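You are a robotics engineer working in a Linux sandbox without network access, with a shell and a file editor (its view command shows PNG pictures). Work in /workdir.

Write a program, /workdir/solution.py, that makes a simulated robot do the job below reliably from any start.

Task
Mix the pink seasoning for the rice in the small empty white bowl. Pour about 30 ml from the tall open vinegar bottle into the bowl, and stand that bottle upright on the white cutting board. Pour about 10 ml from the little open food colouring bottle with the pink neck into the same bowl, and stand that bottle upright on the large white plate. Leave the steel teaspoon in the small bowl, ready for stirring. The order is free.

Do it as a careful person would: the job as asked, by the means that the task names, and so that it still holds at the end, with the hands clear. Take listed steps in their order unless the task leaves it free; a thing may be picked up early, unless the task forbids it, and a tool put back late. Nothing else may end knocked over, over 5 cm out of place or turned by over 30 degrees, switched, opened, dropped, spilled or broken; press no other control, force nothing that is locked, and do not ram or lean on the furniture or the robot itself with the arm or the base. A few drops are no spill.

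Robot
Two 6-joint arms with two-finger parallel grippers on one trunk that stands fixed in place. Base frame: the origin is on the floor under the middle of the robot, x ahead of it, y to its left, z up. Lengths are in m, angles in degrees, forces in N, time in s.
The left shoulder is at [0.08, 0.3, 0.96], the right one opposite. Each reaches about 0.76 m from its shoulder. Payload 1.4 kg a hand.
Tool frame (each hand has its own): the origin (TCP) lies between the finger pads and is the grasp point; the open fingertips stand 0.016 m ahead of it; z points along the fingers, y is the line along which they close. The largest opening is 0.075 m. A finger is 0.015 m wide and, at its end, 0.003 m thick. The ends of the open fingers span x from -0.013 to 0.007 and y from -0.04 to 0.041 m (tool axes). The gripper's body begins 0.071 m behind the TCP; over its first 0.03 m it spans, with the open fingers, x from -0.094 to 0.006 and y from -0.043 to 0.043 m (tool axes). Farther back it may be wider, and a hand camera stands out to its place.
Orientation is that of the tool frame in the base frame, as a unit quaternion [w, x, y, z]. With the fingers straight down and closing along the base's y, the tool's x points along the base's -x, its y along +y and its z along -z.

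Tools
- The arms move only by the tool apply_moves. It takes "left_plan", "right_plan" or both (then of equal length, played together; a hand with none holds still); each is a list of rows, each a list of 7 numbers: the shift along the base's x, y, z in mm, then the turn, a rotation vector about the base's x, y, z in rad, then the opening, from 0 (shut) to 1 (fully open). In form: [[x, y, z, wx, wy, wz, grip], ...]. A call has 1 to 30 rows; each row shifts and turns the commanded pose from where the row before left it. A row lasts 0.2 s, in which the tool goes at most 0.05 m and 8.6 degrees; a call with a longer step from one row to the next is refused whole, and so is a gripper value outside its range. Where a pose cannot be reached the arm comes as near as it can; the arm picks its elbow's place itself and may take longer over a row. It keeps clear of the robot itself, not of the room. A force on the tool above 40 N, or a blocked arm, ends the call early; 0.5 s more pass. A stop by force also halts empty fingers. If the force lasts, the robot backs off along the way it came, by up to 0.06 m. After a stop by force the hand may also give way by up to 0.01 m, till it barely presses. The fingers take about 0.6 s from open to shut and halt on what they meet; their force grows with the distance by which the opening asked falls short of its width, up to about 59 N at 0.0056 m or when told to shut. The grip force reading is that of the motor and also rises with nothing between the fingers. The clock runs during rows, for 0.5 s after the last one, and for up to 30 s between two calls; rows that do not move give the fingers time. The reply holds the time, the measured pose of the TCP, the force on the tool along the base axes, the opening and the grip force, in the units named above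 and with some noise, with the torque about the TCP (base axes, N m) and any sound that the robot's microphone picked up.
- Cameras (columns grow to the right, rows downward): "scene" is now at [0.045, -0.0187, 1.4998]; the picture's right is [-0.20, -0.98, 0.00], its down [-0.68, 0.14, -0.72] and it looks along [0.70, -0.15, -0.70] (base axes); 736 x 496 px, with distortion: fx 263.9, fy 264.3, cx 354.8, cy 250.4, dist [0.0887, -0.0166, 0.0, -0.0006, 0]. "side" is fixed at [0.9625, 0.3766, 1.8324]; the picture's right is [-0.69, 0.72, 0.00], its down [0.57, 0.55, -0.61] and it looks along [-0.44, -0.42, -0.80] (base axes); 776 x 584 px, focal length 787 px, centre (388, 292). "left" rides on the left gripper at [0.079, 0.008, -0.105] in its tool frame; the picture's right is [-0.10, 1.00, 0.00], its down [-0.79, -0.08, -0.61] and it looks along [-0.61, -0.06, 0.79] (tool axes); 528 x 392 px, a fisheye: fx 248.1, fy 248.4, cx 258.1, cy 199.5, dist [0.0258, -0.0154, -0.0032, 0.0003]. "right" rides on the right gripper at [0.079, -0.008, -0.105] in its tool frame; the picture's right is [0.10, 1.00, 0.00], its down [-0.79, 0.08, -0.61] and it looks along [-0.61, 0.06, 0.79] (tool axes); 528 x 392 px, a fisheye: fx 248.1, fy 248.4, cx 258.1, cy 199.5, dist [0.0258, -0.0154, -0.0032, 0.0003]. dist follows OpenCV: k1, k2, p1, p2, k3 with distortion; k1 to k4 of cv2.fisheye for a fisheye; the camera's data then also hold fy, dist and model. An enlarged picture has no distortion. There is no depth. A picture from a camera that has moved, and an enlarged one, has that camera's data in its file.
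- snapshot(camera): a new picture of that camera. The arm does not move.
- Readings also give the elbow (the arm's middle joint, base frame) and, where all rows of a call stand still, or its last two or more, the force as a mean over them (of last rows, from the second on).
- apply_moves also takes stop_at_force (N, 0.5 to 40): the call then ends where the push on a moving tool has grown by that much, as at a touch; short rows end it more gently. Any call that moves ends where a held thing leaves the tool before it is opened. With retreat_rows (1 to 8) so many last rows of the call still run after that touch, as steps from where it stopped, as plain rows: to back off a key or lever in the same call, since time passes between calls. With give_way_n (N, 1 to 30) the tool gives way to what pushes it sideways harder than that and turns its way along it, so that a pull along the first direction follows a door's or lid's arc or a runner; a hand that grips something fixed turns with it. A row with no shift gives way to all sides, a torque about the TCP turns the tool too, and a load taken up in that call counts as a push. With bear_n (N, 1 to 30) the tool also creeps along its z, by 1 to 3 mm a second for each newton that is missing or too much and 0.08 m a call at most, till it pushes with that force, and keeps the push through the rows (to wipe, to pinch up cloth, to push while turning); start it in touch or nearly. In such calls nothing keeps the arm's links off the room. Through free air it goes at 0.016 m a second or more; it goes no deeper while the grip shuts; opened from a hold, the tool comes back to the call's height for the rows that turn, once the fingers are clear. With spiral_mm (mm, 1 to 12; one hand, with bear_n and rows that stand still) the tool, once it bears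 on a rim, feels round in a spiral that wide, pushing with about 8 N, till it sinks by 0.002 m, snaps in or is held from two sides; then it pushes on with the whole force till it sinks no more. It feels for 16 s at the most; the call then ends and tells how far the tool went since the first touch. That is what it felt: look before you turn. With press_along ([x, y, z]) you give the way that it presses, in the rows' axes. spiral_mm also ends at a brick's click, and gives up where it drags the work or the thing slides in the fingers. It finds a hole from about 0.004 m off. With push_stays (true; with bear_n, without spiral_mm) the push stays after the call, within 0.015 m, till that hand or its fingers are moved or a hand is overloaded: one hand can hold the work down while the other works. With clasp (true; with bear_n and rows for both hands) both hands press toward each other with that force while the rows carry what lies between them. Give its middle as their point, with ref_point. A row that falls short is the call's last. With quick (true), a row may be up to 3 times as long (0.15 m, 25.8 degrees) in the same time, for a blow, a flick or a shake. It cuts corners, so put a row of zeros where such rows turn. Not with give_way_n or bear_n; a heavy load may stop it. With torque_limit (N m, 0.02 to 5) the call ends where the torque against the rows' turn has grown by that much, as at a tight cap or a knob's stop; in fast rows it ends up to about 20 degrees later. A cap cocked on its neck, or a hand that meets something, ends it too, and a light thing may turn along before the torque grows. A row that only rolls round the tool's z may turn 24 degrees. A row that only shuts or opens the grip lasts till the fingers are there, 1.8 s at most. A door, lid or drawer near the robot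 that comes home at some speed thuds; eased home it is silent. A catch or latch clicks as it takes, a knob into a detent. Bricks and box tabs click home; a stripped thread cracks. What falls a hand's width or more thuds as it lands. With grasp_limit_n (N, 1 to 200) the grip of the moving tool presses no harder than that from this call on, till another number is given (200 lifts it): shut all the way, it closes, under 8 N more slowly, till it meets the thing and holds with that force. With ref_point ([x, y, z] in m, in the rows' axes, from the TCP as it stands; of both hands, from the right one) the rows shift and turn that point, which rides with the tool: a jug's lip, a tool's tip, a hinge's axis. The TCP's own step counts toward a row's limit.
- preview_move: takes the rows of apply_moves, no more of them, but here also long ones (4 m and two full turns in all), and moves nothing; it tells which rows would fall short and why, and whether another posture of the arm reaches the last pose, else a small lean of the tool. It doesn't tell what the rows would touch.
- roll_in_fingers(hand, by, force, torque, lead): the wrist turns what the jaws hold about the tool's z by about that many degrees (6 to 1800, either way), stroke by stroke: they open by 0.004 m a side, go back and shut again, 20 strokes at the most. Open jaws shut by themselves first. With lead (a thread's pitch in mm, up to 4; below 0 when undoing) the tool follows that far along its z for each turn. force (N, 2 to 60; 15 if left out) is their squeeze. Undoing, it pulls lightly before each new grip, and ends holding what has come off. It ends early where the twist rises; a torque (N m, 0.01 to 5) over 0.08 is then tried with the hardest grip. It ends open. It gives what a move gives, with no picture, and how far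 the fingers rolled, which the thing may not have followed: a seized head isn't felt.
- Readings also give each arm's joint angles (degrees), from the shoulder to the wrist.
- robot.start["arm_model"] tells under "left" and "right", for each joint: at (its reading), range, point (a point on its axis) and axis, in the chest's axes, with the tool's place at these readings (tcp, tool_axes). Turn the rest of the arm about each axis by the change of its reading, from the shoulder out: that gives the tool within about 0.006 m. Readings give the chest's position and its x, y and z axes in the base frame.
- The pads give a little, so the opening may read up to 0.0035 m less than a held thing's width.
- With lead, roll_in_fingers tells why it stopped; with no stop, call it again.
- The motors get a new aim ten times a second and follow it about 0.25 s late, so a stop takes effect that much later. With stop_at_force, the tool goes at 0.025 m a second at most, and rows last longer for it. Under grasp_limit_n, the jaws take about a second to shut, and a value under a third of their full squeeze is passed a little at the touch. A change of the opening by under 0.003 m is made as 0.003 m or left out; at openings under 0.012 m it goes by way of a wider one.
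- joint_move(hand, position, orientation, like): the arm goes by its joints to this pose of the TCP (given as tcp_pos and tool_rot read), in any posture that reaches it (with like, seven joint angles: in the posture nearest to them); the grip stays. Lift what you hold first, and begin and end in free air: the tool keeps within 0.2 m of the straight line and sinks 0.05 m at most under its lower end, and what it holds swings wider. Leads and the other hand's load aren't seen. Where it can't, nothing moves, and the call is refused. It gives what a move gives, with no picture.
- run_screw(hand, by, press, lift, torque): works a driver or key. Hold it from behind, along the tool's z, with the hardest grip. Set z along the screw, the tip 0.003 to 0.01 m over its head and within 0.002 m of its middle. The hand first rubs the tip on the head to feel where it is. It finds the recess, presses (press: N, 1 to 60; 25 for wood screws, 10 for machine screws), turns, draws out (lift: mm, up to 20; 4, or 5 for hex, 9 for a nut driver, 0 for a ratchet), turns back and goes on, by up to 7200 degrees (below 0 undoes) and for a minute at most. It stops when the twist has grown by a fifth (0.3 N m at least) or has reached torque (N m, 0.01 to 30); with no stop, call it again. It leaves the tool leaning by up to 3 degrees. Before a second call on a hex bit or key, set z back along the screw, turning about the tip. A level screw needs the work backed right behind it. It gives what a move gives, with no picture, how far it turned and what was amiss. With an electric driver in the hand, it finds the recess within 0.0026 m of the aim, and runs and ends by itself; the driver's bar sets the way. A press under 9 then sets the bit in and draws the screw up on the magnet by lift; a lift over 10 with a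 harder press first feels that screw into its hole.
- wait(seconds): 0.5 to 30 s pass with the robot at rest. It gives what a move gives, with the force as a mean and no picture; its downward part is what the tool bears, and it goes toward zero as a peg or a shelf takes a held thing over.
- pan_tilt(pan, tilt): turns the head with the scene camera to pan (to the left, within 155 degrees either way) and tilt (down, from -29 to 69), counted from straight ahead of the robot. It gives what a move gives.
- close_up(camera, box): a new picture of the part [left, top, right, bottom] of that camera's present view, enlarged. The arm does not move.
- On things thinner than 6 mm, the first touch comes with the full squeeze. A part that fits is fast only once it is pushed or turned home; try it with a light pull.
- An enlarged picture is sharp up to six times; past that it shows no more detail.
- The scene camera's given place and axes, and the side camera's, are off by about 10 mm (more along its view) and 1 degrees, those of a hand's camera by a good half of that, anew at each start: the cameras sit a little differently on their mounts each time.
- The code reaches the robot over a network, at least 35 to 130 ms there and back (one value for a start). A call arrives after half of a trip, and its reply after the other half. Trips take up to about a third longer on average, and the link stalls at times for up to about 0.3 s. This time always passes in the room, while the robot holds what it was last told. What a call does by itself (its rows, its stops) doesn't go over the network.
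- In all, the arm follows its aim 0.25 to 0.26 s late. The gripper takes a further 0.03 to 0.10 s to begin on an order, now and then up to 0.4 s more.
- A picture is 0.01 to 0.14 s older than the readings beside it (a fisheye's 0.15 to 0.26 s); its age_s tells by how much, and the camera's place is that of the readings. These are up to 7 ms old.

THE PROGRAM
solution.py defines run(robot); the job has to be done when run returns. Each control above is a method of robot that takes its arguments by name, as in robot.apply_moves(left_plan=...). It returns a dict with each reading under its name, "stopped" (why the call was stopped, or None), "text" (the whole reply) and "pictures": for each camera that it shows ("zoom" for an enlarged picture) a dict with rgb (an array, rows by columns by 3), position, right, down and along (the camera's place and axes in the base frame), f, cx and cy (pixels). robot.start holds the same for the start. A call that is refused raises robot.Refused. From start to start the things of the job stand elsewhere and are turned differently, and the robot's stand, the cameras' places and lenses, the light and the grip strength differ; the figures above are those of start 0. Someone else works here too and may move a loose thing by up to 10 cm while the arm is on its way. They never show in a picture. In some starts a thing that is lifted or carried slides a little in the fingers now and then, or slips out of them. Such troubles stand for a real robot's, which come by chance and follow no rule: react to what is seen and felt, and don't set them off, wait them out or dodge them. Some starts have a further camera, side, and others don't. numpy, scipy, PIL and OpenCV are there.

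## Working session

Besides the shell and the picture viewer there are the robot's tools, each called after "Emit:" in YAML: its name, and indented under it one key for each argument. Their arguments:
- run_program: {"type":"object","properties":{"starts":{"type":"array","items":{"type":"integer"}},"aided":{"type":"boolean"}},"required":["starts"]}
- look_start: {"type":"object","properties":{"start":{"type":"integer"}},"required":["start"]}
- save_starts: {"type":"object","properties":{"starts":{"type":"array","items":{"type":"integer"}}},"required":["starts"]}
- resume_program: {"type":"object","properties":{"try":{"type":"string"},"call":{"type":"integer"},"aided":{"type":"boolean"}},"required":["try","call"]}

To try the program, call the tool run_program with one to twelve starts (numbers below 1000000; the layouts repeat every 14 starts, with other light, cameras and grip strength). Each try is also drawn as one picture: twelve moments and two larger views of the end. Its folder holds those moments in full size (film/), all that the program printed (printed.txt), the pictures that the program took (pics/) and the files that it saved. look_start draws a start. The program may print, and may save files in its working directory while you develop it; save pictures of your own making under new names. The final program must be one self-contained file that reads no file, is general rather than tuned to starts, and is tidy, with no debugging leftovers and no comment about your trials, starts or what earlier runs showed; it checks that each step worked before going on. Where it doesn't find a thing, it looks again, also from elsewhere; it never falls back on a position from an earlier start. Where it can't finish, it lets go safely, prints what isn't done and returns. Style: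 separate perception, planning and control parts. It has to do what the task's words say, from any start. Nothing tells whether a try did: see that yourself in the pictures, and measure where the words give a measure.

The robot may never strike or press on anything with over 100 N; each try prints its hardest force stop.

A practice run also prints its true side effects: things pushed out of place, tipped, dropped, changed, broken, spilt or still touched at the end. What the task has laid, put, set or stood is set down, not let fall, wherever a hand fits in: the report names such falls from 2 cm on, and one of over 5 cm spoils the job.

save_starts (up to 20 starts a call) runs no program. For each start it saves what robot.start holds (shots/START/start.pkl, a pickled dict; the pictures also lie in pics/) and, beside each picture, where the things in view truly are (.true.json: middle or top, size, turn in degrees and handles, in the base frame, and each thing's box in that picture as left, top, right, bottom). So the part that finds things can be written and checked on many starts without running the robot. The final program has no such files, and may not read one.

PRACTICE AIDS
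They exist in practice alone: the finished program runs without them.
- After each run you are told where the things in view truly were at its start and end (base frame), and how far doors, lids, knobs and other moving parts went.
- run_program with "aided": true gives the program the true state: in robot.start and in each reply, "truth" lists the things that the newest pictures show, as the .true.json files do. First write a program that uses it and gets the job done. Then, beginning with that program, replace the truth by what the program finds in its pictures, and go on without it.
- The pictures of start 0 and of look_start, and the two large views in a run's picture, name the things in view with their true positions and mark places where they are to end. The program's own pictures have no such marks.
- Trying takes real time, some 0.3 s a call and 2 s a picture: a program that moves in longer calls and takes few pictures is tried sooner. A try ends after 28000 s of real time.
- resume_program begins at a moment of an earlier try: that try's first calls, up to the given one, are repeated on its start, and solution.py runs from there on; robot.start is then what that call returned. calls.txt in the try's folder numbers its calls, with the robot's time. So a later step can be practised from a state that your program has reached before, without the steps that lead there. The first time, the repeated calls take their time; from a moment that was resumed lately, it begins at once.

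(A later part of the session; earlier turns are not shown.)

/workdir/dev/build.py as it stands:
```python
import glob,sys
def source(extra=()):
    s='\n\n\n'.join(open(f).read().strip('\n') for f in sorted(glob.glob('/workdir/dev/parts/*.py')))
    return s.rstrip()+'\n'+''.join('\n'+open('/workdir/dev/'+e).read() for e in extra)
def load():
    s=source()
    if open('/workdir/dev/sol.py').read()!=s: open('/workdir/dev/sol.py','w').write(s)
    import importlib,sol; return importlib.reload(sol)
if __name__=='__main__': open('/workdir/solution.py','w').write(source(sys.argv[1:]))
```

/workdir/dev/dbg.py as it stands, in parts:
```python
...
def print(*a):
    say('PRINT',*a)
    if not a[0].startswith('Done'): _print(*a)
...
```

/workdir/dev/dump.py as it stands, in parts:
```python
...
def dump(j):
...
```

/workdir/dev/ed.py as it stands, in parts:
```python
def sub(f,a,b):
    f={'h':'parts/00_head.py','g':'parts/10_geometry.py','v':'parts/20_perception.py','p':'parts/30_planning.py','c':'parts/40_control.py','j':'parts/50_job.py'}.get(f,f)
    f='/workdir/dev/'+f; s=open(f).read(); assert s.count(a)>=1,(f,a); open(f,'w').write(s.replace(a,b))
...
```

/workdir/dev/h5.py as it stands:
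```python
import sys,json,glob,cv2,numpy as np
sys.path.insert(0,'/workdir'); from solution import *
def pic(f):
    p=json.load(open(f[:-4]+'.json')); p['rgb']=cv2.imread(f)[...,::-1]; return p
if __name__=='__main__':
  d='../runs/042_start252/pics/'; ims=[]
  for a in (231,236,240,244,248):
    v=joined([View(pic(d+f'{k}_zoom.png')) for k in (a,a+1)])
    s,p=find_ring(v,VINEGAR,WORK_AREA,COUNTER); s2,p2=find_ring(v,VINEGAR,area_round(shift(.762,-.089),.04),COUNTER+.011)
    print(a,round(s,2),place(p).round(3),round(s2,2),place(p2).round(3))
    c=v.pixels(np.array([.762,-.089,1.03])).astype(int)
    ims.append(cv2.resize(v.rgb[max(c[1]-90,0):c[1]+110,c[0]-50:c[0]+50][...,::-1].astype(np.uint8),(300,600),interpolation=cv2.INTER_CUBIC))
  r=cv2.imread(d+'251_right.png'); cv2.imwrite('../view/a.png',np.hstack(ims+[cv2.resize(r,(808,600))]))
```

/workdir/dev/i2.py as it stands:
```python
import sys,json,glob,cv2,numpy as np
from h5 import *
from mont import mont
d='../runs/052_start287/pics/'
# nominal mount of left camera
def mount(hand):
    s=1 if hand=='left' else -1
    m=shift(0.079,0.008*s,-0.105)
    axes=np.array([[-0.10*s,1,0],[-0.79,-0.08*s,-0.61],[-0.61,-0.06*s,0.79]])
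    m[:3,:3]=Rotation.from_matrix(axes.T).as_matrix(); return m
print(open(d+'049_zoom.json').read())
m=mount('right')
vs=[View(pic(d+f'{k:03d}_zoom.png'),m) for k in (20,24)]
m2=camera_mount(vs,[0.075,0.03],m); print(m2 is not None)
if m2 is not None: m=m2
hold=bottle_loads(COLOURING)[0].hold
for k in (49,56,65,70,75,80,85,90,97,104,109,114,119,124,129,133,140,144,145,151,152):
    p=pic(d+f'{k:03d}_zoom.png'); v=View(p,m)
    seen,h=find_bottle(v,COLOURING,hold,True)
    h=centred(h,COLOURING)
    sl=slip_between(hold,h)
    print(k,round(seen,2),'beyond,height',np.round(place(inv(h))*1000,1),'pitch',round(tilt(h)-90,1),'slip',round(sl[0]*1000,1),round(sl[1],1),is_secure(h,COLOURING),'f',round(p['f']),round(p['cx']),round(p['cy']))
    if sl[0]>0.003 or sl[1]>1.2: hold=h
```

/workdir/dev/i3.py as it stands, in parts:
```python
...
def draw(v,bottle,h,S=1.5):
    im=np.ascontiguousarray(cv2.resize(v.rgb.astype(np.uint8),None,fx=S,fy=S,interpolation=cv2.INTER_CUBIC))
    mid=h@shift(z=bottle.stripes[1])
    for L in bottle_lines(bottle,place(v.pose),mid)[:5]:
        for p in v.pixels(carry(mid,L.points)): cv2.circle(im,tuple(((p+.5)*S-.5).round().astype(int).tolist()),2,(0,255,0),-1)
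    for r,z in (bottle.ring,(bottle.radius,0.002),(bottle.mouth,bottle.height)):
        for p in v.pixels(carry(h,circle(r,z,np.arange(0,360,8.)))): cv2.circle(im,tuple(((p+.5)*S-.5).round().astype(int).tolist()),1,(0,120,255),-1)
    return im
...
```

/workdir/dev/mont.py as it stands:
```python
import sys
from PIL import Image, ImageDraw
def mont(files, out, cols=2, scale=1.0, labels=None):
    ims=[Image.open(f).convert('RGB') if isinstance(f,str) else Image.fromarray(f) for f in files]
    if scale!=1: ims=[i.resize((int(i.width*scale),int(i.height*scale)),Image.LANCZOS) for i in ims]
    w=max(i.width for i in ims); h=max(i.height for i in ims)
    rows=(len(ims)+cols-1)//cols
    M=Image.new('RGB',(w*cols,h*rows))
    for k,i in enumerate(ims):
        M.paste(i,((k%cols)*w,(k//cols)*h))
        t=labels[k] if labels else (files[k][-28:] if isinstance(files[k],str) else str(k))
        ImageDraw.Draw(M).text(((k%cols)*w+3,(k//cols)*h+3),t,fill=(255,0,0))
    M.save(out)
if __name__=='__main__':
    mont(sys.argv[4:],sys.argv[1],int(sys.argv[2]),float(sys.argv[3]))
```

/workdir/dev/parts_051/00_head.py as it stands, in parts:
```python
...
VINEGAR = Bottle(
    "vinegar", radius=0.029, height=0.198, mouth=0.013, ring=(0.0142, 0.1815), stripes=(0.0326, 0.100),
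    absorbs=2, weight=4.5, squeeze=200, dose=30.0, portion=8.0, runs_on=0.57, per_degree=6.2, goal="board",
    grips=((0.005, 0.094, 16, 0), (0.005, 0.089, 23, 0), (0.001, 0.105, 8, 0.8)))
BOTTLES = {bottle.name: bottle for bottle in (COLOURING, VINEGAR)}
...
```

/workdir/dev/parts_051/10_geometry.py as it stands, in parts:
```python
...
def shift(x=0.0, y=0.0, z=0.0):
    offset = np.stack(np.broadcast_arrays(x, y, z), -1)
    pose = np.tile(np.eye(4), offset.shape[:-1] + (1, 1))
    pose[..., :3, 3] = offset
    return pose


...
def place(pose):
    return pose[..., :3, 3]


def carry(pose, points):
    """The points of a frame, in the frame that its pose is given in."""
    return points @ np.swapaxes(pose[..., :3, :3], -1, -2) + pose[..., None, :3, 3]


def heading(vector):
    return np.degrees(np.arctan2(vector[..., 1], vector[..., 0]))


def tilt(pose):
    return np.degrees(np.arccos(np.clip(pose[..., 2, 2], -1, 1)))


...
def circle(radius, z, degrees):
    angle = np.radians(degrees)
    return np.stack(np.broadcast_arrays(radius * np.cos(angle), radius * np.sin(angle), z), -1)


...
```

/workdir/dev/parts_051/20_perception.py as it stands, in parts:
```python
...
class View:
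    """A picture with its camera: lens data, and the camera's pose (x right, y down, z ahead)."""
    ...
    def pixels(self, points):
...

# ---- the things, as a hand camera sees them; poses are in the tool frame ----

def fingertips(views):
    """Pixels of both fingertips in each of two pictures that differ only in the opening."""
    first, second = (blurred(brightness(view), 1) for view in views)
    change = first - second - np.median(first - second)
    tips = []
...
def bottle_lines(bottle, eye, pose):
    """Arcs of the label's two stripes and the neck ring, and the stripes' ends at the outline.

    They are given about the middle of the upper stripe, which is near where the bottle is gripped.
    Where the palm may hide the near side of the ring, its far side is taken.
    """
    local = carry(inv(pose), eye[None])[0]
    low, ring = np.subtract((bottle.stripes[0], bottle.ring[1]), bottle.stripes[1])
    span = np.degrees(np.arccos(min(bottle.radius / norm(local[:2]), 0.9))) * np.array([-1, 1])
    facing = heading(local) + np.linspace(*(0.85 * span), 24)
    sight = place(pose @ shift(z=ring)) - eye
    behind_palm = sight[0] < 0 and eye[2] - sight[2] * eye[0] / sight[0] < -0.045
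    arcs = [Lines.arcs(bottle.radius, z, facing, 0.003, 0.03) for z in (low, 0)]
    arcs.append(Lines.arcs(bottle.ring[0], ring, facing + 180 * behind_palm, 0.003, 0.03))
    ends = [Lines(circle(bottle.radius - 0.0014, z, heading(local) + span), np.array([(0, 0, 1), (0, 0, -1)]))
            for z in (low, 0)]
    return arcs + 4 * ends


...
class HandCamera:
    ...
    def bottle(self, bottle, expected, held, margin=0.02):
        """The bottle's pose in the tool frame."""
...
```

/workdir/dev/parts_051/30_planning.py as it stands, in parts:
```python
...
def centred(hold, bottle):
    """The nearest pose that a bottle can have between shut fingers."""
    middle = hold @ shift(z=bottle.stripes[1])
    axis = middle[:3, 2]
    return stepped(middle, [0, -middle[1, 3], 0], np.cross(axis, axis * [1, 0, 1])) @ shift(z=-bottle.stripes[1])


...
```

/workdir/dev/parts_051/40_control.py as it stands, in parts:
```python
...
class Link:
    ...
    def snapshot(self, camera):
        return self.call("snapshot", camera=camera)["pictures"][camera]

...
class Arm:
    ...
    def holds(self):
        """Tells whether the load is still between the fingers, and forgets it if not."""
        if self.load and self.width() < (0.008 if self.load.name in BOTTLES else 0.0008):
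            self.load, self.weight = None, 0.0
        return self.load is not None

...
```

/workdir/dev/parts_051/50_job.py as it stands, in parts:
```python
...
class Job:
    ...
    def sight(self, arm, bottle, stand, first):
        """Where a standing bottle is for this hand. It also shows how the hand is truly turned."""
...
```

View /workdir/view/a.png

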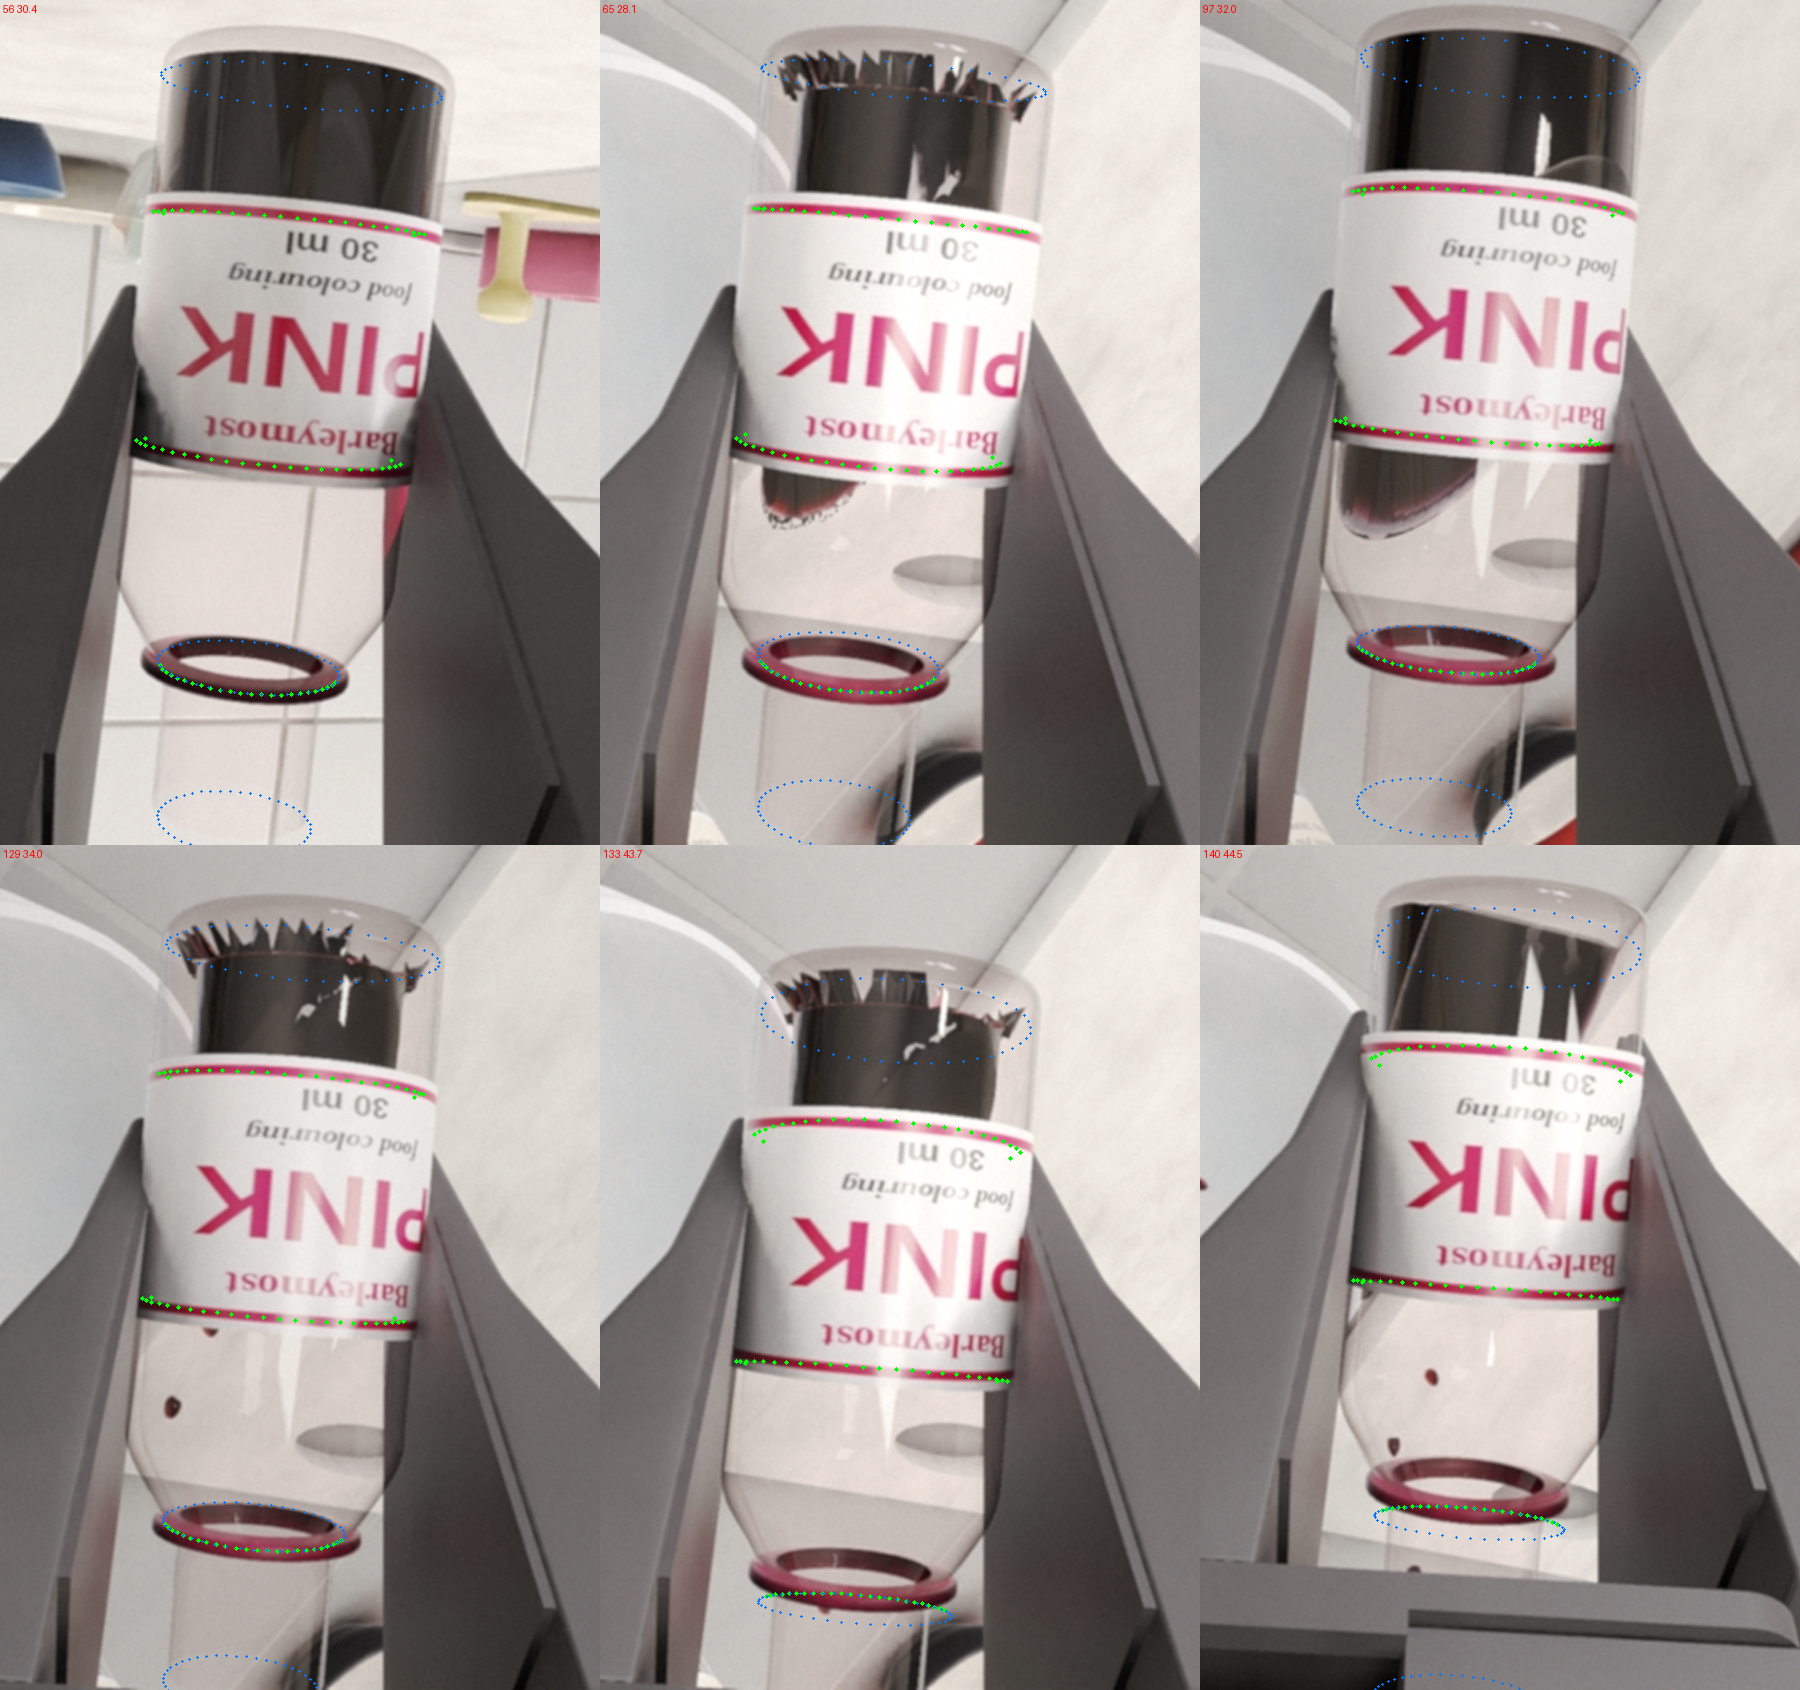

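```bash
cd /workdir/dev; cat dbg.py; ls ../runs/*/log.pkl | awk -F/ '{print substr($3,1,3)}' | uniq -c | tail -20; nproc; free -g | head -2; grep -l "bottle_lines\|find_bottle" *.py | tr '\n' ' '
```

```text
# ---- debugging layer ----
import pickle, io, sys as _sys, traceback
NAMES={'vinegar':'rice vinegar bottle','colouring':'food colouring bottle','bowl':'small rice bowl','spoon':'teaspoon'}
_LOG=[]; _TXT=[]; _T={}; _J=[]
def say(*a): _TXT.append('%.0f '%_J[0].link.readings['time']+' '.join(str(x) for x in a) if _J else str(a))
def _tru(n):
    t=_T.get(NAMES.get(n)); return t and (t['centre'],t['tilt'])
_call=Link.call
def call(s,name,**a):
    r=_call(s,name,**a)
    for t in r.get('truth',[]): _T[t['name']+('_top' if 'top' in t else '')]=t
    if 'out of reach' in r.get('text',''): say('REACH',r['text'].split('out of reach')[1][:130].replace(chr(10),' '))
    if r.get('stopped'): say('STOPPED',r['stopped'])
    if r.get('pictures') and name in('snapshot','close_up'):
        f=_sys._getframe(1); st=[]
        while f and len(st)<6: st.append(f.f_code.co_name); f=f.f_back
        p=dict(list(r['pictures'].values())[0]); p['rgb']=cv2.imencode('.png',np.asarray(p['rgb']))[1]
        _LOG.append(dict(name=name,stack=st,args=a,state={k:v for k,v in s.readings.items() if k not in('pictures','text','arm_model','truth')},T=dict(_T),pic=p,n=_N[0]))
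    _N[0]+=1
    return r
_N=[0]; Link.call=call
def _wrap(owner,name,show):
    f=getattr(owner,name) if owner else globals()[name]
    def g(*a,**k):
        r=f(*a,**k)
        try:
            o=show(r,*a,**k)
            if o is not None: say(f'[{_N[0]} p{len(_LOG)-1}]',name,o)
        except Exception as e: say('dbg',name,repr(e))
        return r
    g.__name__=name
    if owner: setattr(owner,name,g)
    else: globals()[name]=g
def _d(a,b):
    m,w=step_between(np.eye(4),inv(a)@b); return f'{(m*1000).round(0)} {np.degrees(w).round(1)}'
def _fb(r,view,bottle,expected,held):
    _LOG[-1].update(mount=view.pose,expected=expected,held=held,B=bottle.name,res=r); g=shift(z=bottle.stripes[1])
    return f'{bottle.name[:3]} {held} {r[0]:.2f} {_d(expected@g,r[1]@g)} {_tru(bottle.name)}'
_wrap(None,'find_bottle',_fb)
def _fs(r,view,area,hidden,turns=None):
    _LOG[-1].update(pose=view.pose,res=r); return f'{r[0]:.2f} {place(r[1]@shift(.07)).round(3)} {heading(r[1][:3,0]):.0f} {_tru("spoon")}'
_wrap(None,'find_spoon',_fs)
def _pv(r,view,bowl): _LOG[-1].update(bowl=bowl,res=r); return f'{r}'
_wrap(None,'pool_volume',_pv)
_wrap(None,'refit_outline',lambda r,v,n,p,free=False:f'{n} {r[0]:.2f} {_d(p,r[1])}')
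_wrap(Planner,'spoon_lookouts',lambda r,p,l,c:f'{[place(x@l.hold).round(3) for x in r]}')
_wrap(None,'pool_covered',lambda r,*a:f'{r:.2f}')
_wrap(None,'camera_mount',lambda r,v,w,n:r is not None and _d(n,r))
_wrap(None,'plan_errand',lambda r,*a,**k:f'{r.hand} {r.cost:.2f} {r.pours} {place(inv(r.load.hold)).round(3)}')
_wrap(Scene,'update',lambda r,s,v,names,*a:f'unseen {r} '+' '.join(f'{n[:3]}{place(s.things[n])[:2].round(3)}' for n in names if n in s.things))
_wrap(Scene,'agree',lambda r,s,h,n,p:f'{h} {(place(s.offsets[h])*1000).round(0)} rise {_J[0].arms[h].rise*1000:.0f} skew {_d(np.eye(4),_J[0].arms[h].skew)}')
_wrap(Arm,'lower_to_touch',lambda r,a,g:f'{r} {((place(a.pose())-place(g))*1000).round(0)}')
_wrap(Planner,'pour',lambda r,*a:f'{r[0]:.2f} toward {r[1].toward} twist {r[1].twist} above {r[1].above} aside {r[1].aside}' if _sys._getframe(2).f_code.co_name=='dose' else None)
_wrap(Planner,'take_spoon',lambda r,p:f'{p.hand} {r[0]:.2f} {r[1] and (place(inv(r[1].hold)).round(3),r[1].opening)}')
_wrap(Job,'check_hold',lambda r,*a:f'{r} secure {a[1].load.secure} {place(inv(a[1].load.hold)).round(3)} {tilt(a[1].load.hold)-90:.1f}' if r or not a[1].load.secure else None)
for _n in('pick','put','take_spoon','lay_spoon'): _wrap(Job,_n,lambda r,j,*a,**k:f"w {[round(x.width(),4) for x in j.arms.values()]}")
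_PUL=[]
def _trim(r,a):
    _PUL.append(tilt(a.pose()@a.load.hold)); return f"tilt aim {tilt(a.aim@a.load.hold):.2f} read {_PUL[-1]:.2f} err {((place(a.pose())-place(a.aim))*1000).round(0)} F {a.link.readings[a.hand+'_force']}"
_wrap(Arm,'trim',_trim)
_DOS={}
def _adv(r,d,h,g):
    _DOS.setdefault(d.bottle.name[:3],[]).append(f'{_PUL[-1]:.1f}:{d.poured:.1f}' if abs(d.poured)>.6 else '.')
    return f'{d.poured:.1f} next {d.angles[h]:.2f}'
_wrap(Dosing,'advance',_adv)
_res=Arm.go_on_from_here
def resume(a):
    say('RESUME','aim-pose',_d(a.aim,a.pose()),'aimq',joints_for(a.hand,a.aim)[0].round(0),a.link.readings[a.hand+'_joint angles'],'w',a.width(),a.weight,place(a.pose()).round(3)); _res(a)
Arm.go_on_from_here=resume
_print=print
def print(*a):
    say('PRINT',*a)
    if not a[0].startswith('Done'): _print(*a)
def run(robot):
    np.set_printoptions(precision=4,suppress=True)
    for t in robot.start.get('truth',[]): _T[t['name']+('_top' if 'top' in t else '')]=t
    j=Job(robot); _J.append(j)
    try: j.run()
    except Exception: say(traceback.format_exc()); raise
    finally:
        for k,v in _DOS.items(): _print(k,*v,f'= {[d.poured for n,d in j.dosings.items() if n[:3]==k][0]:.1f}')
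        open('dbg.txt','w').write('\n'.join(_TXT)+'\n'); pickle.dump(_LOG,open('log.pkl','wb'))
     12 019
     12 020
     12 024
      4 025
     12 027
     12 028
      1 029
     12 030
      1 031
      2 032
      3 035
      2 036
     12 037
     12 038
     12 039
     12 040
      3 041
      3 045
      1 049
      1 050
2
               total        used        free      shared  buff/cache   available
Mem:               3           0           3           0           0           3
a2.py a3.py b6.py d1.py d3.py d5.py d6.py d7.py dbg.py e1.py e33.py final_033.py final_042.py final_043.py final_051.py g11.py h2.py h4.py i2.py i3.py q10.py r4.py r5.py r6.py r7.py r8.py r9.py sol.py sol_014.py 
```

```bash
cd /workdir/dev; cat > j1.py <<'EOF'
import sys,glob,pickle,cv2,numpy as np
sys.path.insert(0,'/workdir'); from solution import *
seqs=[]
for f in sorted(glob.glob('../runs/0[34]*/log.pkl')):
    if f[8:11] not in('037','038','039','040'): continue
    L=pickle.load(open(f,'rb')); cur=None
    for e in L:
        if 'B' not in e: continue
        keep={k:e[k] for k in('pic','mount','expected','held','B','res','n','stack','state')}
        if not e['held']:
            cur=dict(run=f.split('/')[2],B=e['B'],items=[keep],hand=e['args']['camera']); seqs.append(cur)
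        elif cur and cur['B']==e['B']: cur['items'].append(keep)
seqs=[s for s in seqs if len(s['items'])>1]
pickle.dump(seqs,open('/tmp/holds.pkl','wb'))
print(len(seqs),sum(len(s['items']) for s in seqs))
for s in seqs:
    B=BOTTLES[s['B']]
    hs=[centred(e['res'][1],B) for e in s['items']]
    p=np.array([tilt(h)-90 for h in hs]); z=np.array([place(inv(h))[2]*1000 for h in hs])
    if np.ptp(p)>3.0 or np.ptp(z)>6: print(s['run'][:3],s['run'][-3:],s['B'][:3],' '.join(f'{a-p[0]:.1f}/{b-z[0]:.0f}' for a,b in zip(p[1:],z[1:])))
EOF
python3 j1.py; ls -la /tmp/holds.pkl
```

```text
187 2149
037 228 col 0.3/0 2.5/2 2.9/2 5.2/2 5.2/2 5.2/2 4.5/2 7.3/3 6.8/3 6.4/3 6.1/3 10.0/4 9.8/5 10.3/4
037 228 vin -0.5/2 2.0/3 2.0/3 1.9/3 2.0/3 2.0/3 2.0/3 2.0/3 2.0/3 5.5/4 7.6/7 8.2/6 5.8/7 7.9/6 11.1/8 9.7/11 10.3/11 11.8/10 11.8/10
037 228 vin -0.2/-0 4.0/2 5.2/8 6.5/10 8.4/12 8.4/12 7.1/12
037 231 vin -0.4/1 9.4/3 9.5/3 9.5/3 9.5/3 9.5/3 9.5/3 9.5/3 9.4/3 9.5/3 9.5/3 9.6/3 9.6/3 14.0/4 13.9/4 13.8/4
037 239 vin 1.5/-2 0.8/-2 1.3/-2 1.4/-2 1.2/-2 1.3/-2 0.9/-2 0.8/-2 0.7/-1 1.4/-2 0.6/-1 1.3/-2 1.4/-2 1.1/-1 0.8/-1 0.6/-1 1.6/-2 0.6/-1 0.9/-1 0.8/-1 1.0/-1 4.0/-3 0.5/-1
037 240 vin -2.3/5 0.8/3 0.9/3 0.9/3 0.7/3 0.9/3 0.9/3 1.0/3 0.8/4 0.8/4 -0.6/4 0.4/4 0.0/4
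038 200 col -0.1/1 4.6/1 5.4/1 5.2/1 9.3/0 12.2/0 11.7/0 11.1/0
038 200 col 2.7/-2 3.8/-2 3.8/-2 3.7/-2 3.5/-2 6.0/-2 6.5/-2 5.4/-2
038 200 vin 0.1/-2 0.0/-2 0.1/-2 0.1/-2 0.1/-2 0.2/-2 0.1/-2 0.0/-2 0.2/-2 0.3/-2 0.3/-2 6.0/-1 6.1/-1 5.8/-1
038 200 vin -0.5/0 -0.2/0 -0.1/0 -0.1/0 -0.0/0 0.0/0 0.1/0 0.5/0 0.6/0 3.8/1 3.8/0 3.8/1 4.1/0 7.9/1 8.0/1 7.7/1
038 200 vin -0.2/1 2.3/3 2.4/3 2.4/3 2.4/3 2.5/3 2.5/3 2.4/3 5.4/3 5.3/3 5.4/3 5.5/3 5.2/3
038 201 col 0.4/3 1.7/3 4.4/3 4.4/3 5.2/3
038 201 vin 0.9/1 2.8/0 2.6/0 3.0/0 3.5/0 3.2/0 3.7/-0 3.0/0 3.3/0 3.2/0 3.2/0 3.2/0 3.4/0 6.8/-0 7.0/-0 6.7/-0
038 201 vin 2.4/-0 5.2/0 8.1/0 8.4/0 6.0/1 6.0/1 3.7/6 3.8/6 3.5/6
038 201 vin 1.0/-2 1.0/-2 3.3/-3 3.0/-3 3.4/-3 2.9/-3 3.2/-3 3.4/-3 3.1/-3 3.6/-3 3.0/-3 6.2/-3 6.2/-3 6.9/-3 6.9/-3 6.7/-2 6.9/-3 7.0/-3 4.9/-2 5.1/-2 5.2/-2 4.9/-2
038 201 vin 0.6/3 2.0/2 1.7/2 1.7/2 1.9/2 2.6/2 2.6/2 2.7/2 2.1/2 2.4/2 2.5/2 2.4/2 2.5/2 2.8/2 3.4/2 3.4/2 3.7/2 3.8/2 2.7/3 4.7/4 4.5/4 4.4/4 4.5/4 4.3/4
038 202 col -0.9/-1 -1.6/-1 -1.5/-1 -1.4/-1 -1.0/-1 -1.2/-1 -1.1/-1 -1.2/-1 -1.4/-1 4.4/-0 7.0/0 7.4/0 5.9/0
038 202 col -0.8/4 3.8/4 7.6/4 8.1/4 7.9/4
038 202 col -0.4/1 0.1/1 0.1/1 -0.0/1 4.5/1 4.3/1 3.9/1 3.8/1 4.5/1 8.8/2 8.5/2 8.4/2 9.1/2 8.8/2 8.7/2
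038 202 vin -0.6/1 1.7/-0 3.4/-0 3.6/-0 3.5/-0 3.7/-0 3.7/-0 3.7/-0 3.7/-0 7.2/-1 7.1/-1 7.1/-1 7.2/-1 7.2/-1 7.3/-1 6.6/-0 6.5/-0 6.6/-1
038 204 col 0.6/-0 0.5/-0 2.1/-0 5.1/-0 6.6/-0 6.5/-0 5.1/-0 5.4/-0 14.7/-1 14.6/-1 14.7/-1
038 204 col 1.5/0 5.5/0 4.9/0 4.8/0 4.8/0 4.8/0 5.7/0 4.8/0 4.8/0 5.8/0 5.6/0 4.9/0 6.4/0 6.5/0 7.4/0 7.5/0 7.9/0
038 204 vin 0.5/-0 0.6/-0 0.5/-0 3.8/-1 2.9/-1 3.3/-1 3.4/-1 3.3/-1 3.4/-1 3.0/-1 2.9/-1 5.5/-1 6.2/-1 6.3/-1 5.1/-1 4.5/-1
038 204 vin 1.0/0 1.5/0 1.5/0 1.6/0 1.3/0 4.3/0 4.3/0 8.7/0 8.6/0 8.8/0 8.8/0 6.4/4 6.3/4 5.8/4
038 204 vin 0.8/0 1.9/-0 2.1/-0 1.8/0 2.2/-0 1.9/0 1.8/0 5.3/0 4.3/1 4.4/1 4.5/1
038 206 col 0.3/-2 6.1/-2 5.8/-1 5.5/-1
038 206 col -0.0/-0 0.7/-0 0.7/-0 0.8/-0 2.9/-0 3.0/-0 2.6/-0 2.4/-0 2.2/-0 1.1/0 5.7/0 6.3/-0 5.2/-0
038 206 vin -0.0/-2 2.5/-2 2.4/-2 2.4/-2 6.7/-1 6.7/-1 6.6/-1 6.7/-1 6.6/-1 6.7/-1 6.6/-1 6.7/-1 9.1/-1 14.5/-0 14.5/-0 17.2/0 17.1/0 17.1/0 17.3/0 17.1/0 17.1/0 17.1/0 17.1/0 17.2/0 17.2/0 17.3/0 20.0/1 24.5/1 24.7/1 24.6/1 24.6/1 25.1/1 25.0/1
038 207 col 2.8/1 2.7/1 3.1/1 3.0/1
038 209 col 1.2/-0 1.7/-0 1.8/-0 2.2/-0 2.2/-0 2.3/-0 2.4/-0 2.1/-0 5.9/0 5.4/0 5.5/0
038 209 vin -0.5/0 -0.8/1 -0.8/1 -0.8/1 -0.8/1 6.5/-0 6.5/-0 6.7/-0 6.6/-0 6.7/-0 6.6/-0 6.7/-0 6.8/-0 6.7/-0 5.8/0 6.0/0 5.4/0
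038 209 vin -0.8/1 3.8/2 3.8/2 4.0/2 4.1/2 3.7/3 3.9/2 4.2/2 4.1/2 4.7/6 4.5/6 3.9/6
038 209 vin -1.2/3 -1.2/3 -1.2/3 -1.2/3 -1.2/3 -1.2/3 -1.2/3 8.3/2 8.5/2 8.5/2 8.6/2 8.5/2 8.7/2 8.6/2 7.9/2 6.8/2
038 209 vin 0.6/0 -0.7/1 4.9/0 5.1/0 5.0/0 5.2/0 5.0/0 5.4/0 4.9/0 5.0/0 5.1/0 5.2/0 4.7/1 4.7/1 4.2/1
038 211 col 2.0/-2 2.3/-2 3.0/-2 3.0/-2 2.6/-2 3.0/-2 2.2/-2 1.3/-2
039 212 col -0.9/1 -1.5/1 1.4/0 0.6/1 0.9/1 0.6/1 0.6/1 0.8/1 0.6/1 0.5/1 6.1/0 6.2/0 6.4/0
039 212 vin -0.4/3 4.3/2 4.5/2 10.0/2 7.8/3 8.2/3 8.1/3 8.2/3 8.1/3 8.4/3 7.8/3
039 215 col 0.4/0 1.8/0 2.0/0 2.1/0 2.1/0 2.1/0 2.1/0 1.7/0 1.8/0 -1.8/2 -1.6/2 -1.6/2
039 215 vin 0.5/-0 2.8/-1 2.8/-1 2.8/-1 3.0/-1 3.0/-1 2.7/-1 3.1/-1 2.9/-1 2.9/-1 2.7/-0 3.2/-1 3.1/-1 3.0/-1
039 217 vin 1.2/-10 0.6/-10 0.9/-10 0.8/-10 1.3/-10 0.8/-10 1.1/-10 1.2/-10 1.2/-10 1.3/-10 1.2/-10 1.7/-11 1.4/-10 1.0/-10 1.2/-10 1.1/-10 0.3/-10
039 220 col 0.1/3 7.5/5 11.1/5 10.1/5 9.9/8
039 220 col -0.2/-0 0.9/-0 1.0/-0 4.2/0 4.1/0 3.9/0 4.1/0 7.6/1 7.7/1 12.4/2 12.3/2 12.2/2 11.7/2 11.4/2 11.9/2 12.0/2 11.6/1
039 223 col -0.2/3 0.4/3 0.2/3 0.5/3 1.9/3 1.7/3 5.1/3 5.7/3 5.5/3
039 223 col -0.1/1 0.6/1 1.0/1 0.8/1 1.3/1 1.1/1 1.1/1 0.8/1 5.2/2 5.1/2 4.7/2 5.0/2 6.5/2
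039 223 vin -0.2/1 6.3/4 6.5/4 9.8/4 9.5/4 9.5/4 12.4/5 12.3/5 15.0/6 15.1/6 15.1/6 14.7/6 14.9/6 16.8/8 17.0/8 19.9/13 21.3/16 22.1/19 21.8/19 21.7/19
039 223 vin -2.9/56
040 136 vin -3.6/55 -4.6/55
040 t20 col -1.4/-5 -0.6/-5 -0.6/-5 -0.5/-5 -0.5/-5 -0.3/-5 -0.4/-5 -0.4/-5 -0.9/-5 -0.6/-5 2.4/-5 2.2/-5 3.7/-5
040 t20 vin -1.1/3 1.7/2 1.6/2 1.7/2 2.5/2 2.0/2 2.0/2 2.2/2 2.2/2 0.5/3 -1.7/4 4.8/6 4.5/6 4.7/5
040 200 vin -0.1/0 1.2/1 8.3/2 11.4/2 11.4/2 11.4/2 11.5/2 11.3/2 16.5/3 20.4/4 20.3/4 20.3/4 23.5/5 27.2/5 27.0/5 26.9/5 27.1/5 26.8/5 27.2/5
040 201 vin 0.2/0 2.2/-1 1.9/-1 4.7/-1 4.4/-0 4.8/-1 4.6/-1 4.6/-1 4.6/-1 8.5/-1 8.6/-1 8.6/-1 8.6/-1 6.4/2 6.5/1 5.4/2
040 223 vin 0.1/1 2.2/1 2.4/0 2.5/0 2.2/0 4.2/0 4.3/0 4.4/0 4.3/0 5.2/0 6.6/0 6.4/0 6.2/0 6.3/0 6.3/0 5.3/1 4.7/1 4.8/1
040 233 col 5.8/-1 5.2/-1 6.1/-0 6.1/-0 6.1/-0 6.3/-0 12.0/-1 12.2/-1 11.7/-0 12.0/-1
040 237 col 1.0/-2 1.1/-2 1.2/-2 1.7/-2 4.7/-1 6.0/-1 5.9/-0 5.9/-1
040 237 col -0.7/2 3.4/2 3.9/2 3.9/2 3.9/2 8.0/3 8.4/3 8.3/3 11.0/3 11.2/3 11.2/3 14.1/5 14.3/4 13.5/5
040 237 vin -0.2/-3 4.4/-2 4.2/-2 4.4/-2 4.5/-2 4.5/-2 4.5/-2 4.0/-2 4.0/-2 4.2/-2 3.8/-2 4.0/-1 2.8/-1
040 241 col 1.3/-2 2.2/-2 2.1/-2 2.2/-2 2.2/-2 2.5/-2 2.4/-2 2.0/-2 1.5/-2 3.5/-1 7.9/-1 7.8/-1 7.7/-1
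040 241 vin 0.2/2 0.6/2 3.8/2 4.2/2 4.2/2 4.2/2 4.1/2 4.3/2 4.2/2 4.3/2 9.0/2 8.9/2 7.0/6 5.7/9 5.7/9 5.7/9
040 244 vin 0.3/3 0.3/3 0.3/3 0.4/3 0.3/3 3.9/3 3.9/3 4.4/3 4.0/3 7.0/3 6.9/3 7.0/3 8.1/5 7.9/5 7.5/5
040 t25 col 3.6/-6 5.3/-6 5.3/-6 5.2/-6 5.1/-6 5.3/-6 5.2/-6 5.2/-6 5.9/-6
040 t25 vin -5.2/57 -7.0/58
-rw-r--r-- 1 agent agent 732661764 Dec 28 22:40 /tmp/holds.pkl
```

```bash
cd /workdir/dev; cat > j2.py <<'EOF'
import sys,glob,pickle,cv2,numpy as np
from i3 import *
seqs=pickle.load(open('/tmp/holds.pkl','rb'))
def view(e):
    p=dict(e['pic']); p['rgb']=cv2.imdecode(p['rgb'],1); return View(p,e['mount'])
def crossing(eye,pt):
    s=pt-eye; return eye[2]-s[2]*eye[0]/s[0] if s[0]<0 else 1
if __name__=='__main__':
  rows=[]
  for i,s in enumerate(seqs):
    B=BOTTLES[s['B']]
    for k,e in enumerate(s['items']):
        h=e['res'][1]; eye=place(e['mount']); loc=carry(inv(h),eye[None])[0]
        near=carry(h,circle(B.ring[0],B.ring[1],np.array([heading(loc)])))[0]
        rows.append((i,k,B is VINEGAR,e['held'],crossing(eye,place(h@shift(z=B.ring[1]))),crossing(eye,near),e['res'][0]))
  R=np.array(rows,float)
  for v in (0,1):
    r=R[R[:,2]==v]; print(v,len(r),np.percentile(r[:,4],[0,1,10,50,90]).round(3),np.percentile(r[:,5],[0,1,10,50,90]).round(3))
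  r=R[R[:,2]==1]; ims=[];lab=[]
  for t in (-0.035,-0.042,-0.048,-0.053,-0.058,-0.062,-0.066,-0.07):
    j=np.abs(r[:,5]-t).argmin(); i,k=r[j,:2].astype(int); e=seqs[i]['items'][k]; v=view(e)
    im=draw(v,VINEGAR,e['res'][1],1.5)
    for z in (-0.045,-0.055,-0.065):
        for p in v.pixels(place(shift(0,np.linspace(-.03,.03,15),z))): cv2.circle(im,tuple((p*1.5).astype(int).tolist()),2,(255,0,0),-1)
    ims.append(im[-420:,:][:, max(im.shape[1]//2-230,0):im.shape[1]//2+230]); lab.append(f'{r[j,4]:.3f} {r[j,5]:.3f}')
  mont(ims,'../view/a.png',4,1.0,lab)
EOF
python3 j2.py
```

```text
0 1007 [-0.035 -0.035 -0.028 -0.025 -0.018] [-0.037 -0.036 -0.031 -0.028 -0.021]
1 1142 [-0.078 -0.078 -0.073 -0.069 -0.058] [-0.084 -0.083 -0.079 -0.075 -0.065]
```

View /workdir/view/a.png

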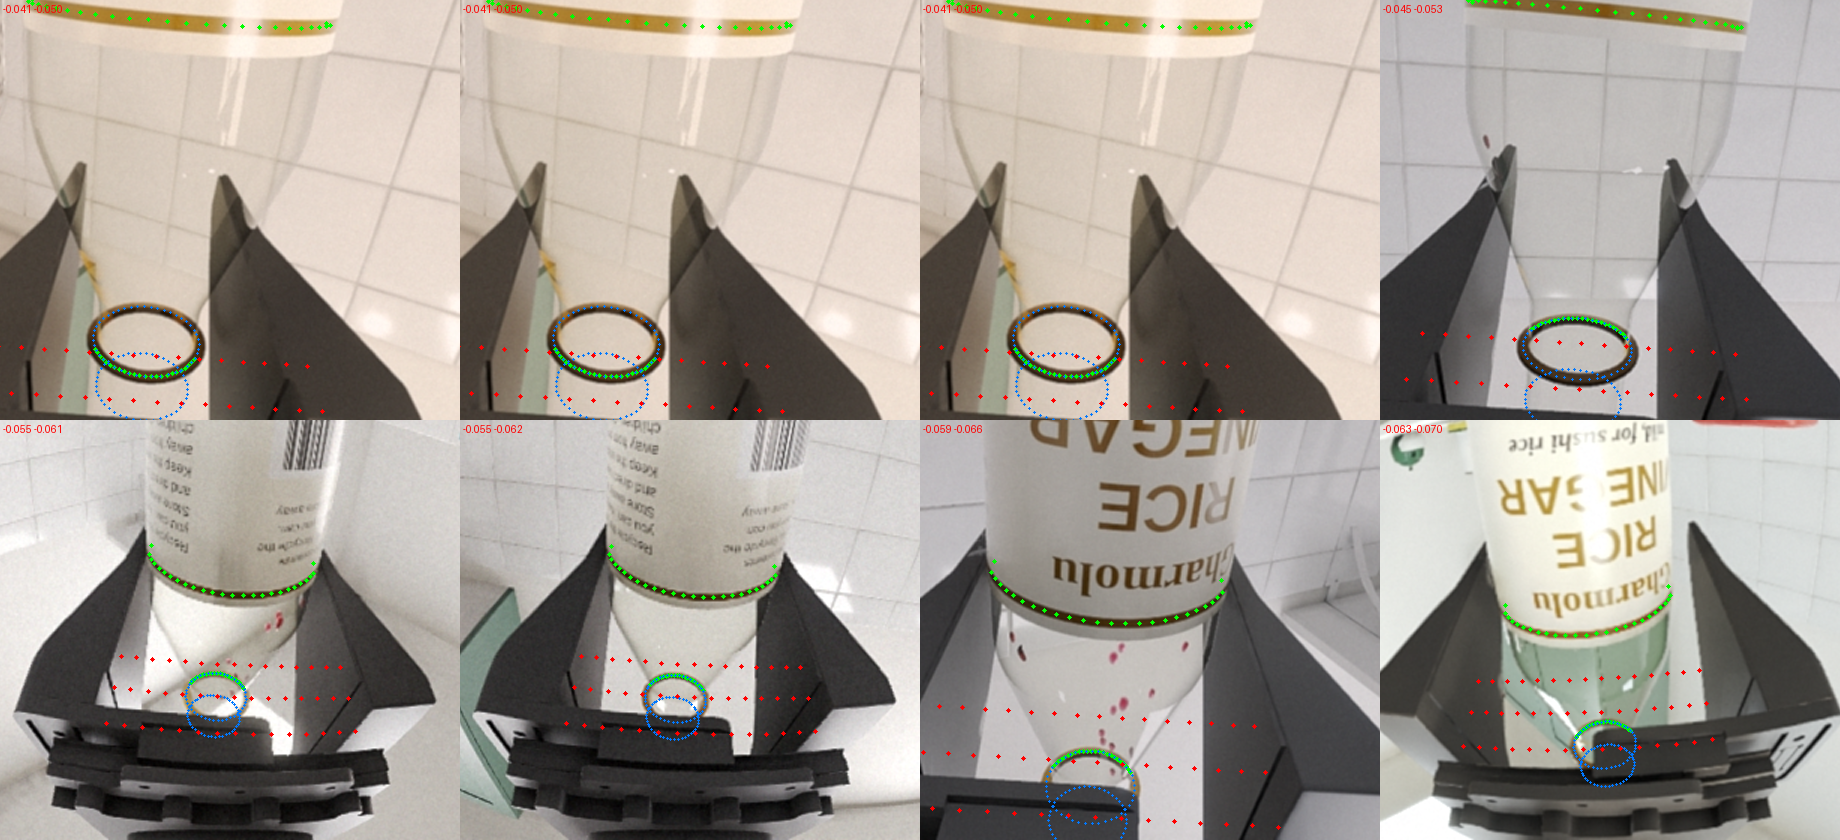

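```bash
cd /workdir/dev; cat ed.py; python3 - <<'EOF'
from ed import *
sub('v','''    Where the palm may hide the near side of the ring, its far side is taken.''','''    Where the palm hides the near side of the ring, its far side is taken.''')
sub('v','''    sight = place(pose @ shift(z=ring)) - eye
    behind_palm = sight[0] < 0 and eye[2] - sight[2] * eye[0] / sight[0] < -0.045
''','''    sight = place(pose @ shift(*circle(bottle.ring[0], ring, heading(local)))) - eye
    behind_palm = sight[0] < 0 and eye[2] - sight[2] * eye[0] / sight[0] < PALM_EDGE
''')
sub('v','''# ---- the things, as a hand camera sees them; poses are in the tool frame ----

''','''# ---- the things, as a hand camera sees them; poses are in the tool frame ----

PALM_EDGE = -0.057  # the palm cuts off the view where it crosses the tool's z axis behind this


''')
EOF
python3 build.py; python3 i2.py | tail -12; python3 i3.py
cat > ../solution.py <<'EOF'
def run(robot):
    s=robot.start
    for k in ('time','stopped','left_tcp_pos','left_tool_rot','left_force','left_width','left_gripper_force'): print(k,s.get(k))
    print(s.get('text','')[:700])
    robot.snapshot(camera='scene'); robot.snapshot(camera='left')
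EOF
```

```text
def sub(f,a,b):
    f={'h':'parts/00_head.py','g':'parts/10_geometry.py','v':'parts/20_perception.py','p':'parts/30_planning.py','c':'parts/40_control.py','j':'parts/50_job.py'}.get(f,f)
    f='/workdir/dev/'+f; s=open(f).read(); assert s.count(a)>=1,(f,a); open(f,'w').write(s.replace(a,b))
import re
def between(f,a,b,new):
    f={'h':'parts/00_head.py','g':'parts/10_geometry.py','v':'parts/20_perception.py','p':'parts/30_planning.py','c':'parts/40_control.py','j':'parts/50_job.py'}.get(f,f)
    f='/workdir/dev/'+f; s=open(f).read(); i=s.index(a); j=s.index(b,i) if b else len(s); open(f,'w').write(s[:i]+new+s[j:])
104 0.92 beyond,height [-1.9  0.  40.9] pitch 31.5 slip 0.3 0.5 True f 799 239 289
109 0.92 beyond,height [-2.6  0.  40.8] pitch 32.8 slip 0.4 0.8 True f 797 238 293
114 1.0 beyond,height [-1.9  0.  37.9] pitch 34.0 slip 3.0 2.1 True f 799 239 289
119 0.96 beyond,height [-1.8  0.  35.2] pitch 34.2 slip 2.7 0.2 True f 800 241 271
124 1.0 beyond,height [-1.7  0.  35.2] pitch 34.2 slip 2.8 0.2 True f 800 241 271
129 1.0 beyond,height [-1.7  0.  35.2] pitch 34.0 slip 2.7 0.0 True f 800 241 271
133 0.92 beyond,height [-1.2  0.  29.9] pitch 33.6 slip 8.1 0.5 True f 800 241 271
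140 0.83 beyond,height [-0.6  0.  26.5] pitch 32.9 slip 3.5 0.6 True f 781 252 201
144 0.71 beyond,height [ 0.4 -0.  26.7] pitch 32.4 slip 1.1 0.5 True f 778 252 184
145 0.33 beyond,height [-3.2  0.  26.3] pitch 35.5 slip 2.6 2.6 True f 551 261 203
151 0.67 beyond,height [ 0.9 -0.  26.8] pitch 31.8 slip 4.1 3.7 True f 778 252 184
152 0.29 beyond,height [-6.6  0.  26.3] pitch 36.8 slip 7.6 5.0 True f 551 261 203
```

Emit:
resume_program:
  try: "052_start285"
  call: 49

```text
start 285: the program ran to its end; ended at 63 s after 2 calls; force stops 0; side effects: colouring was dropped, not set down; picture: runs/053_start285/film.png
truly, at the start (base frame, m): rice vinegar bottle middle [0.44, -0.271, 0.999], turned 11.0 degrees; small rice bowl middle [0.537, -0.008, 0.93], turned -87.0 degrees; board top [0.765, 0.03, 0.911], turned -88.0 degrees; food colouring bottle middle [0.579, 0.129, 0.943], turned 61.0 degrees; serving plate top [0.52, 0.27, 0.906], turned -90.0 degrees; teaspoon middle [0.393, -0.082, 0.907], turned -143.0 degrees; vinegar cap middle [0.5, -0.35, 0.908], turned -90.0 degrees; serving plate middle [0.52, 0.27, 0.91], turned -90.0 degrees; colouring cap middle [0.6, 0.38, 0.908], turned -90.0 degrees; right unit drawer middle [0.577, -0.25, 0.78], slid to 0.0 (shut 0.0, open 0.475); right middle cupboard door middle [0.379, 0.226, 0.51], turned to 0.0 degrees (shut 0.0, open 108.0)
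truly, at the end (base frame, m): rice vinegar bottle middle [0.44, -0.271, 0.999], turned 11.0 degrees; small rice bowl middle [0.537, -0.008, 0.93], turned -87.0 degrees; board top [0.765, 0.03, 0.911], turned -88.0 degrees; food colouring bottle middle [0.502, 0.166, 0.944], turned 68.0 degrees; serving plate top [0.52, 0.27, 0.906], turned -90.0 degrees; teaspoon middle [0.393, -0.082, 0.907], turned -143.0 degrees; serving plate middle [0.52, 0.27, 0.91], turned -90.0 degrees; colouring cap middle [0.6, 0.38, 0.908], turned -90.0 degrees; white board middle [0.765, 0.03, 0.905], turned -88.0 degrees; rice spoon middle [0.752, 0.446, 0.996], turned 38.0 degrees
truly, parts that move: right unit drawer slides from 0 (shut) to 475 (open) mm: 0 at the start, 0 to 0 on the way, 0 at the end; right middle cupboard door turns from 0 (shut) to 108 (open) degrees: 0 at the start, 0 to 0 on the way, 0 at the end
time 63.1
stopped stopped in row 9 (left hand): the held thing left the tool; the commanded pose is now the measured one
left_tcp_pos [0.4988, 0.1275, 1.0738]
left_tool_rot [0.445, 0.002, 0.89, -0.101]
left_force [-1.8, 2.3, -1.8]
left_width 0.0
left_gripper_force 20.0
time: 63.1
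left_tcp_pos: [0.4988, 0.1275, 1.0738]
left_tool_rot: [0.445, 0.002, 0.89, -0.101]
left_force: [-1.8, 2.3, -1.8]
left_moment: [0.01, 0.08, -0.04]
left_width: 0.0
left_gripper_force: 20.0
left_joint angles: [22.5, 6.8, 0.0, 90.8, 28.6, 97.8, 18.3]
left_elbow: [0.107, 0.2802, 1.2221]
right_tcp_pos: [0.251, -0.6297, 1.1784]
right_tool_rot: [0.542, 0.388, 0.676, -0.315]
right_force: [0.5, 0.2, 0.4]
right_moment: [0.02, 0.03, -0.02]
right_width: 0.0306
right_gripper_force: 0.1
right_joint angles: [-59.8, -23.7, 0.0, 111.1, 15.1, 90.2, -0.3]
right_elbow: [0.017, -0.225, 1.2021]
left joints allow a turn about the tool's z of: [140.0, -100.0]
chest position: [0.0001, 0.0, 0.96]
chest axes
```

```bash
cd /workdir/dev; python3 build.py; ls -d ../runs/053*/pics/*; python3 mont.py ../view/b.png 2 1.0 $(ls ../runs/053*/pics/*.png | tail -2) ../runs/052_start285/film/0[23]*.png
```

```text
../runs/053_start285/pics/061_scene.json
../runs/053_start285/pics/061_scene.png
../runs/053_start285/pics/062_left.json
../runs/053_start285/pics/062_left.png
```

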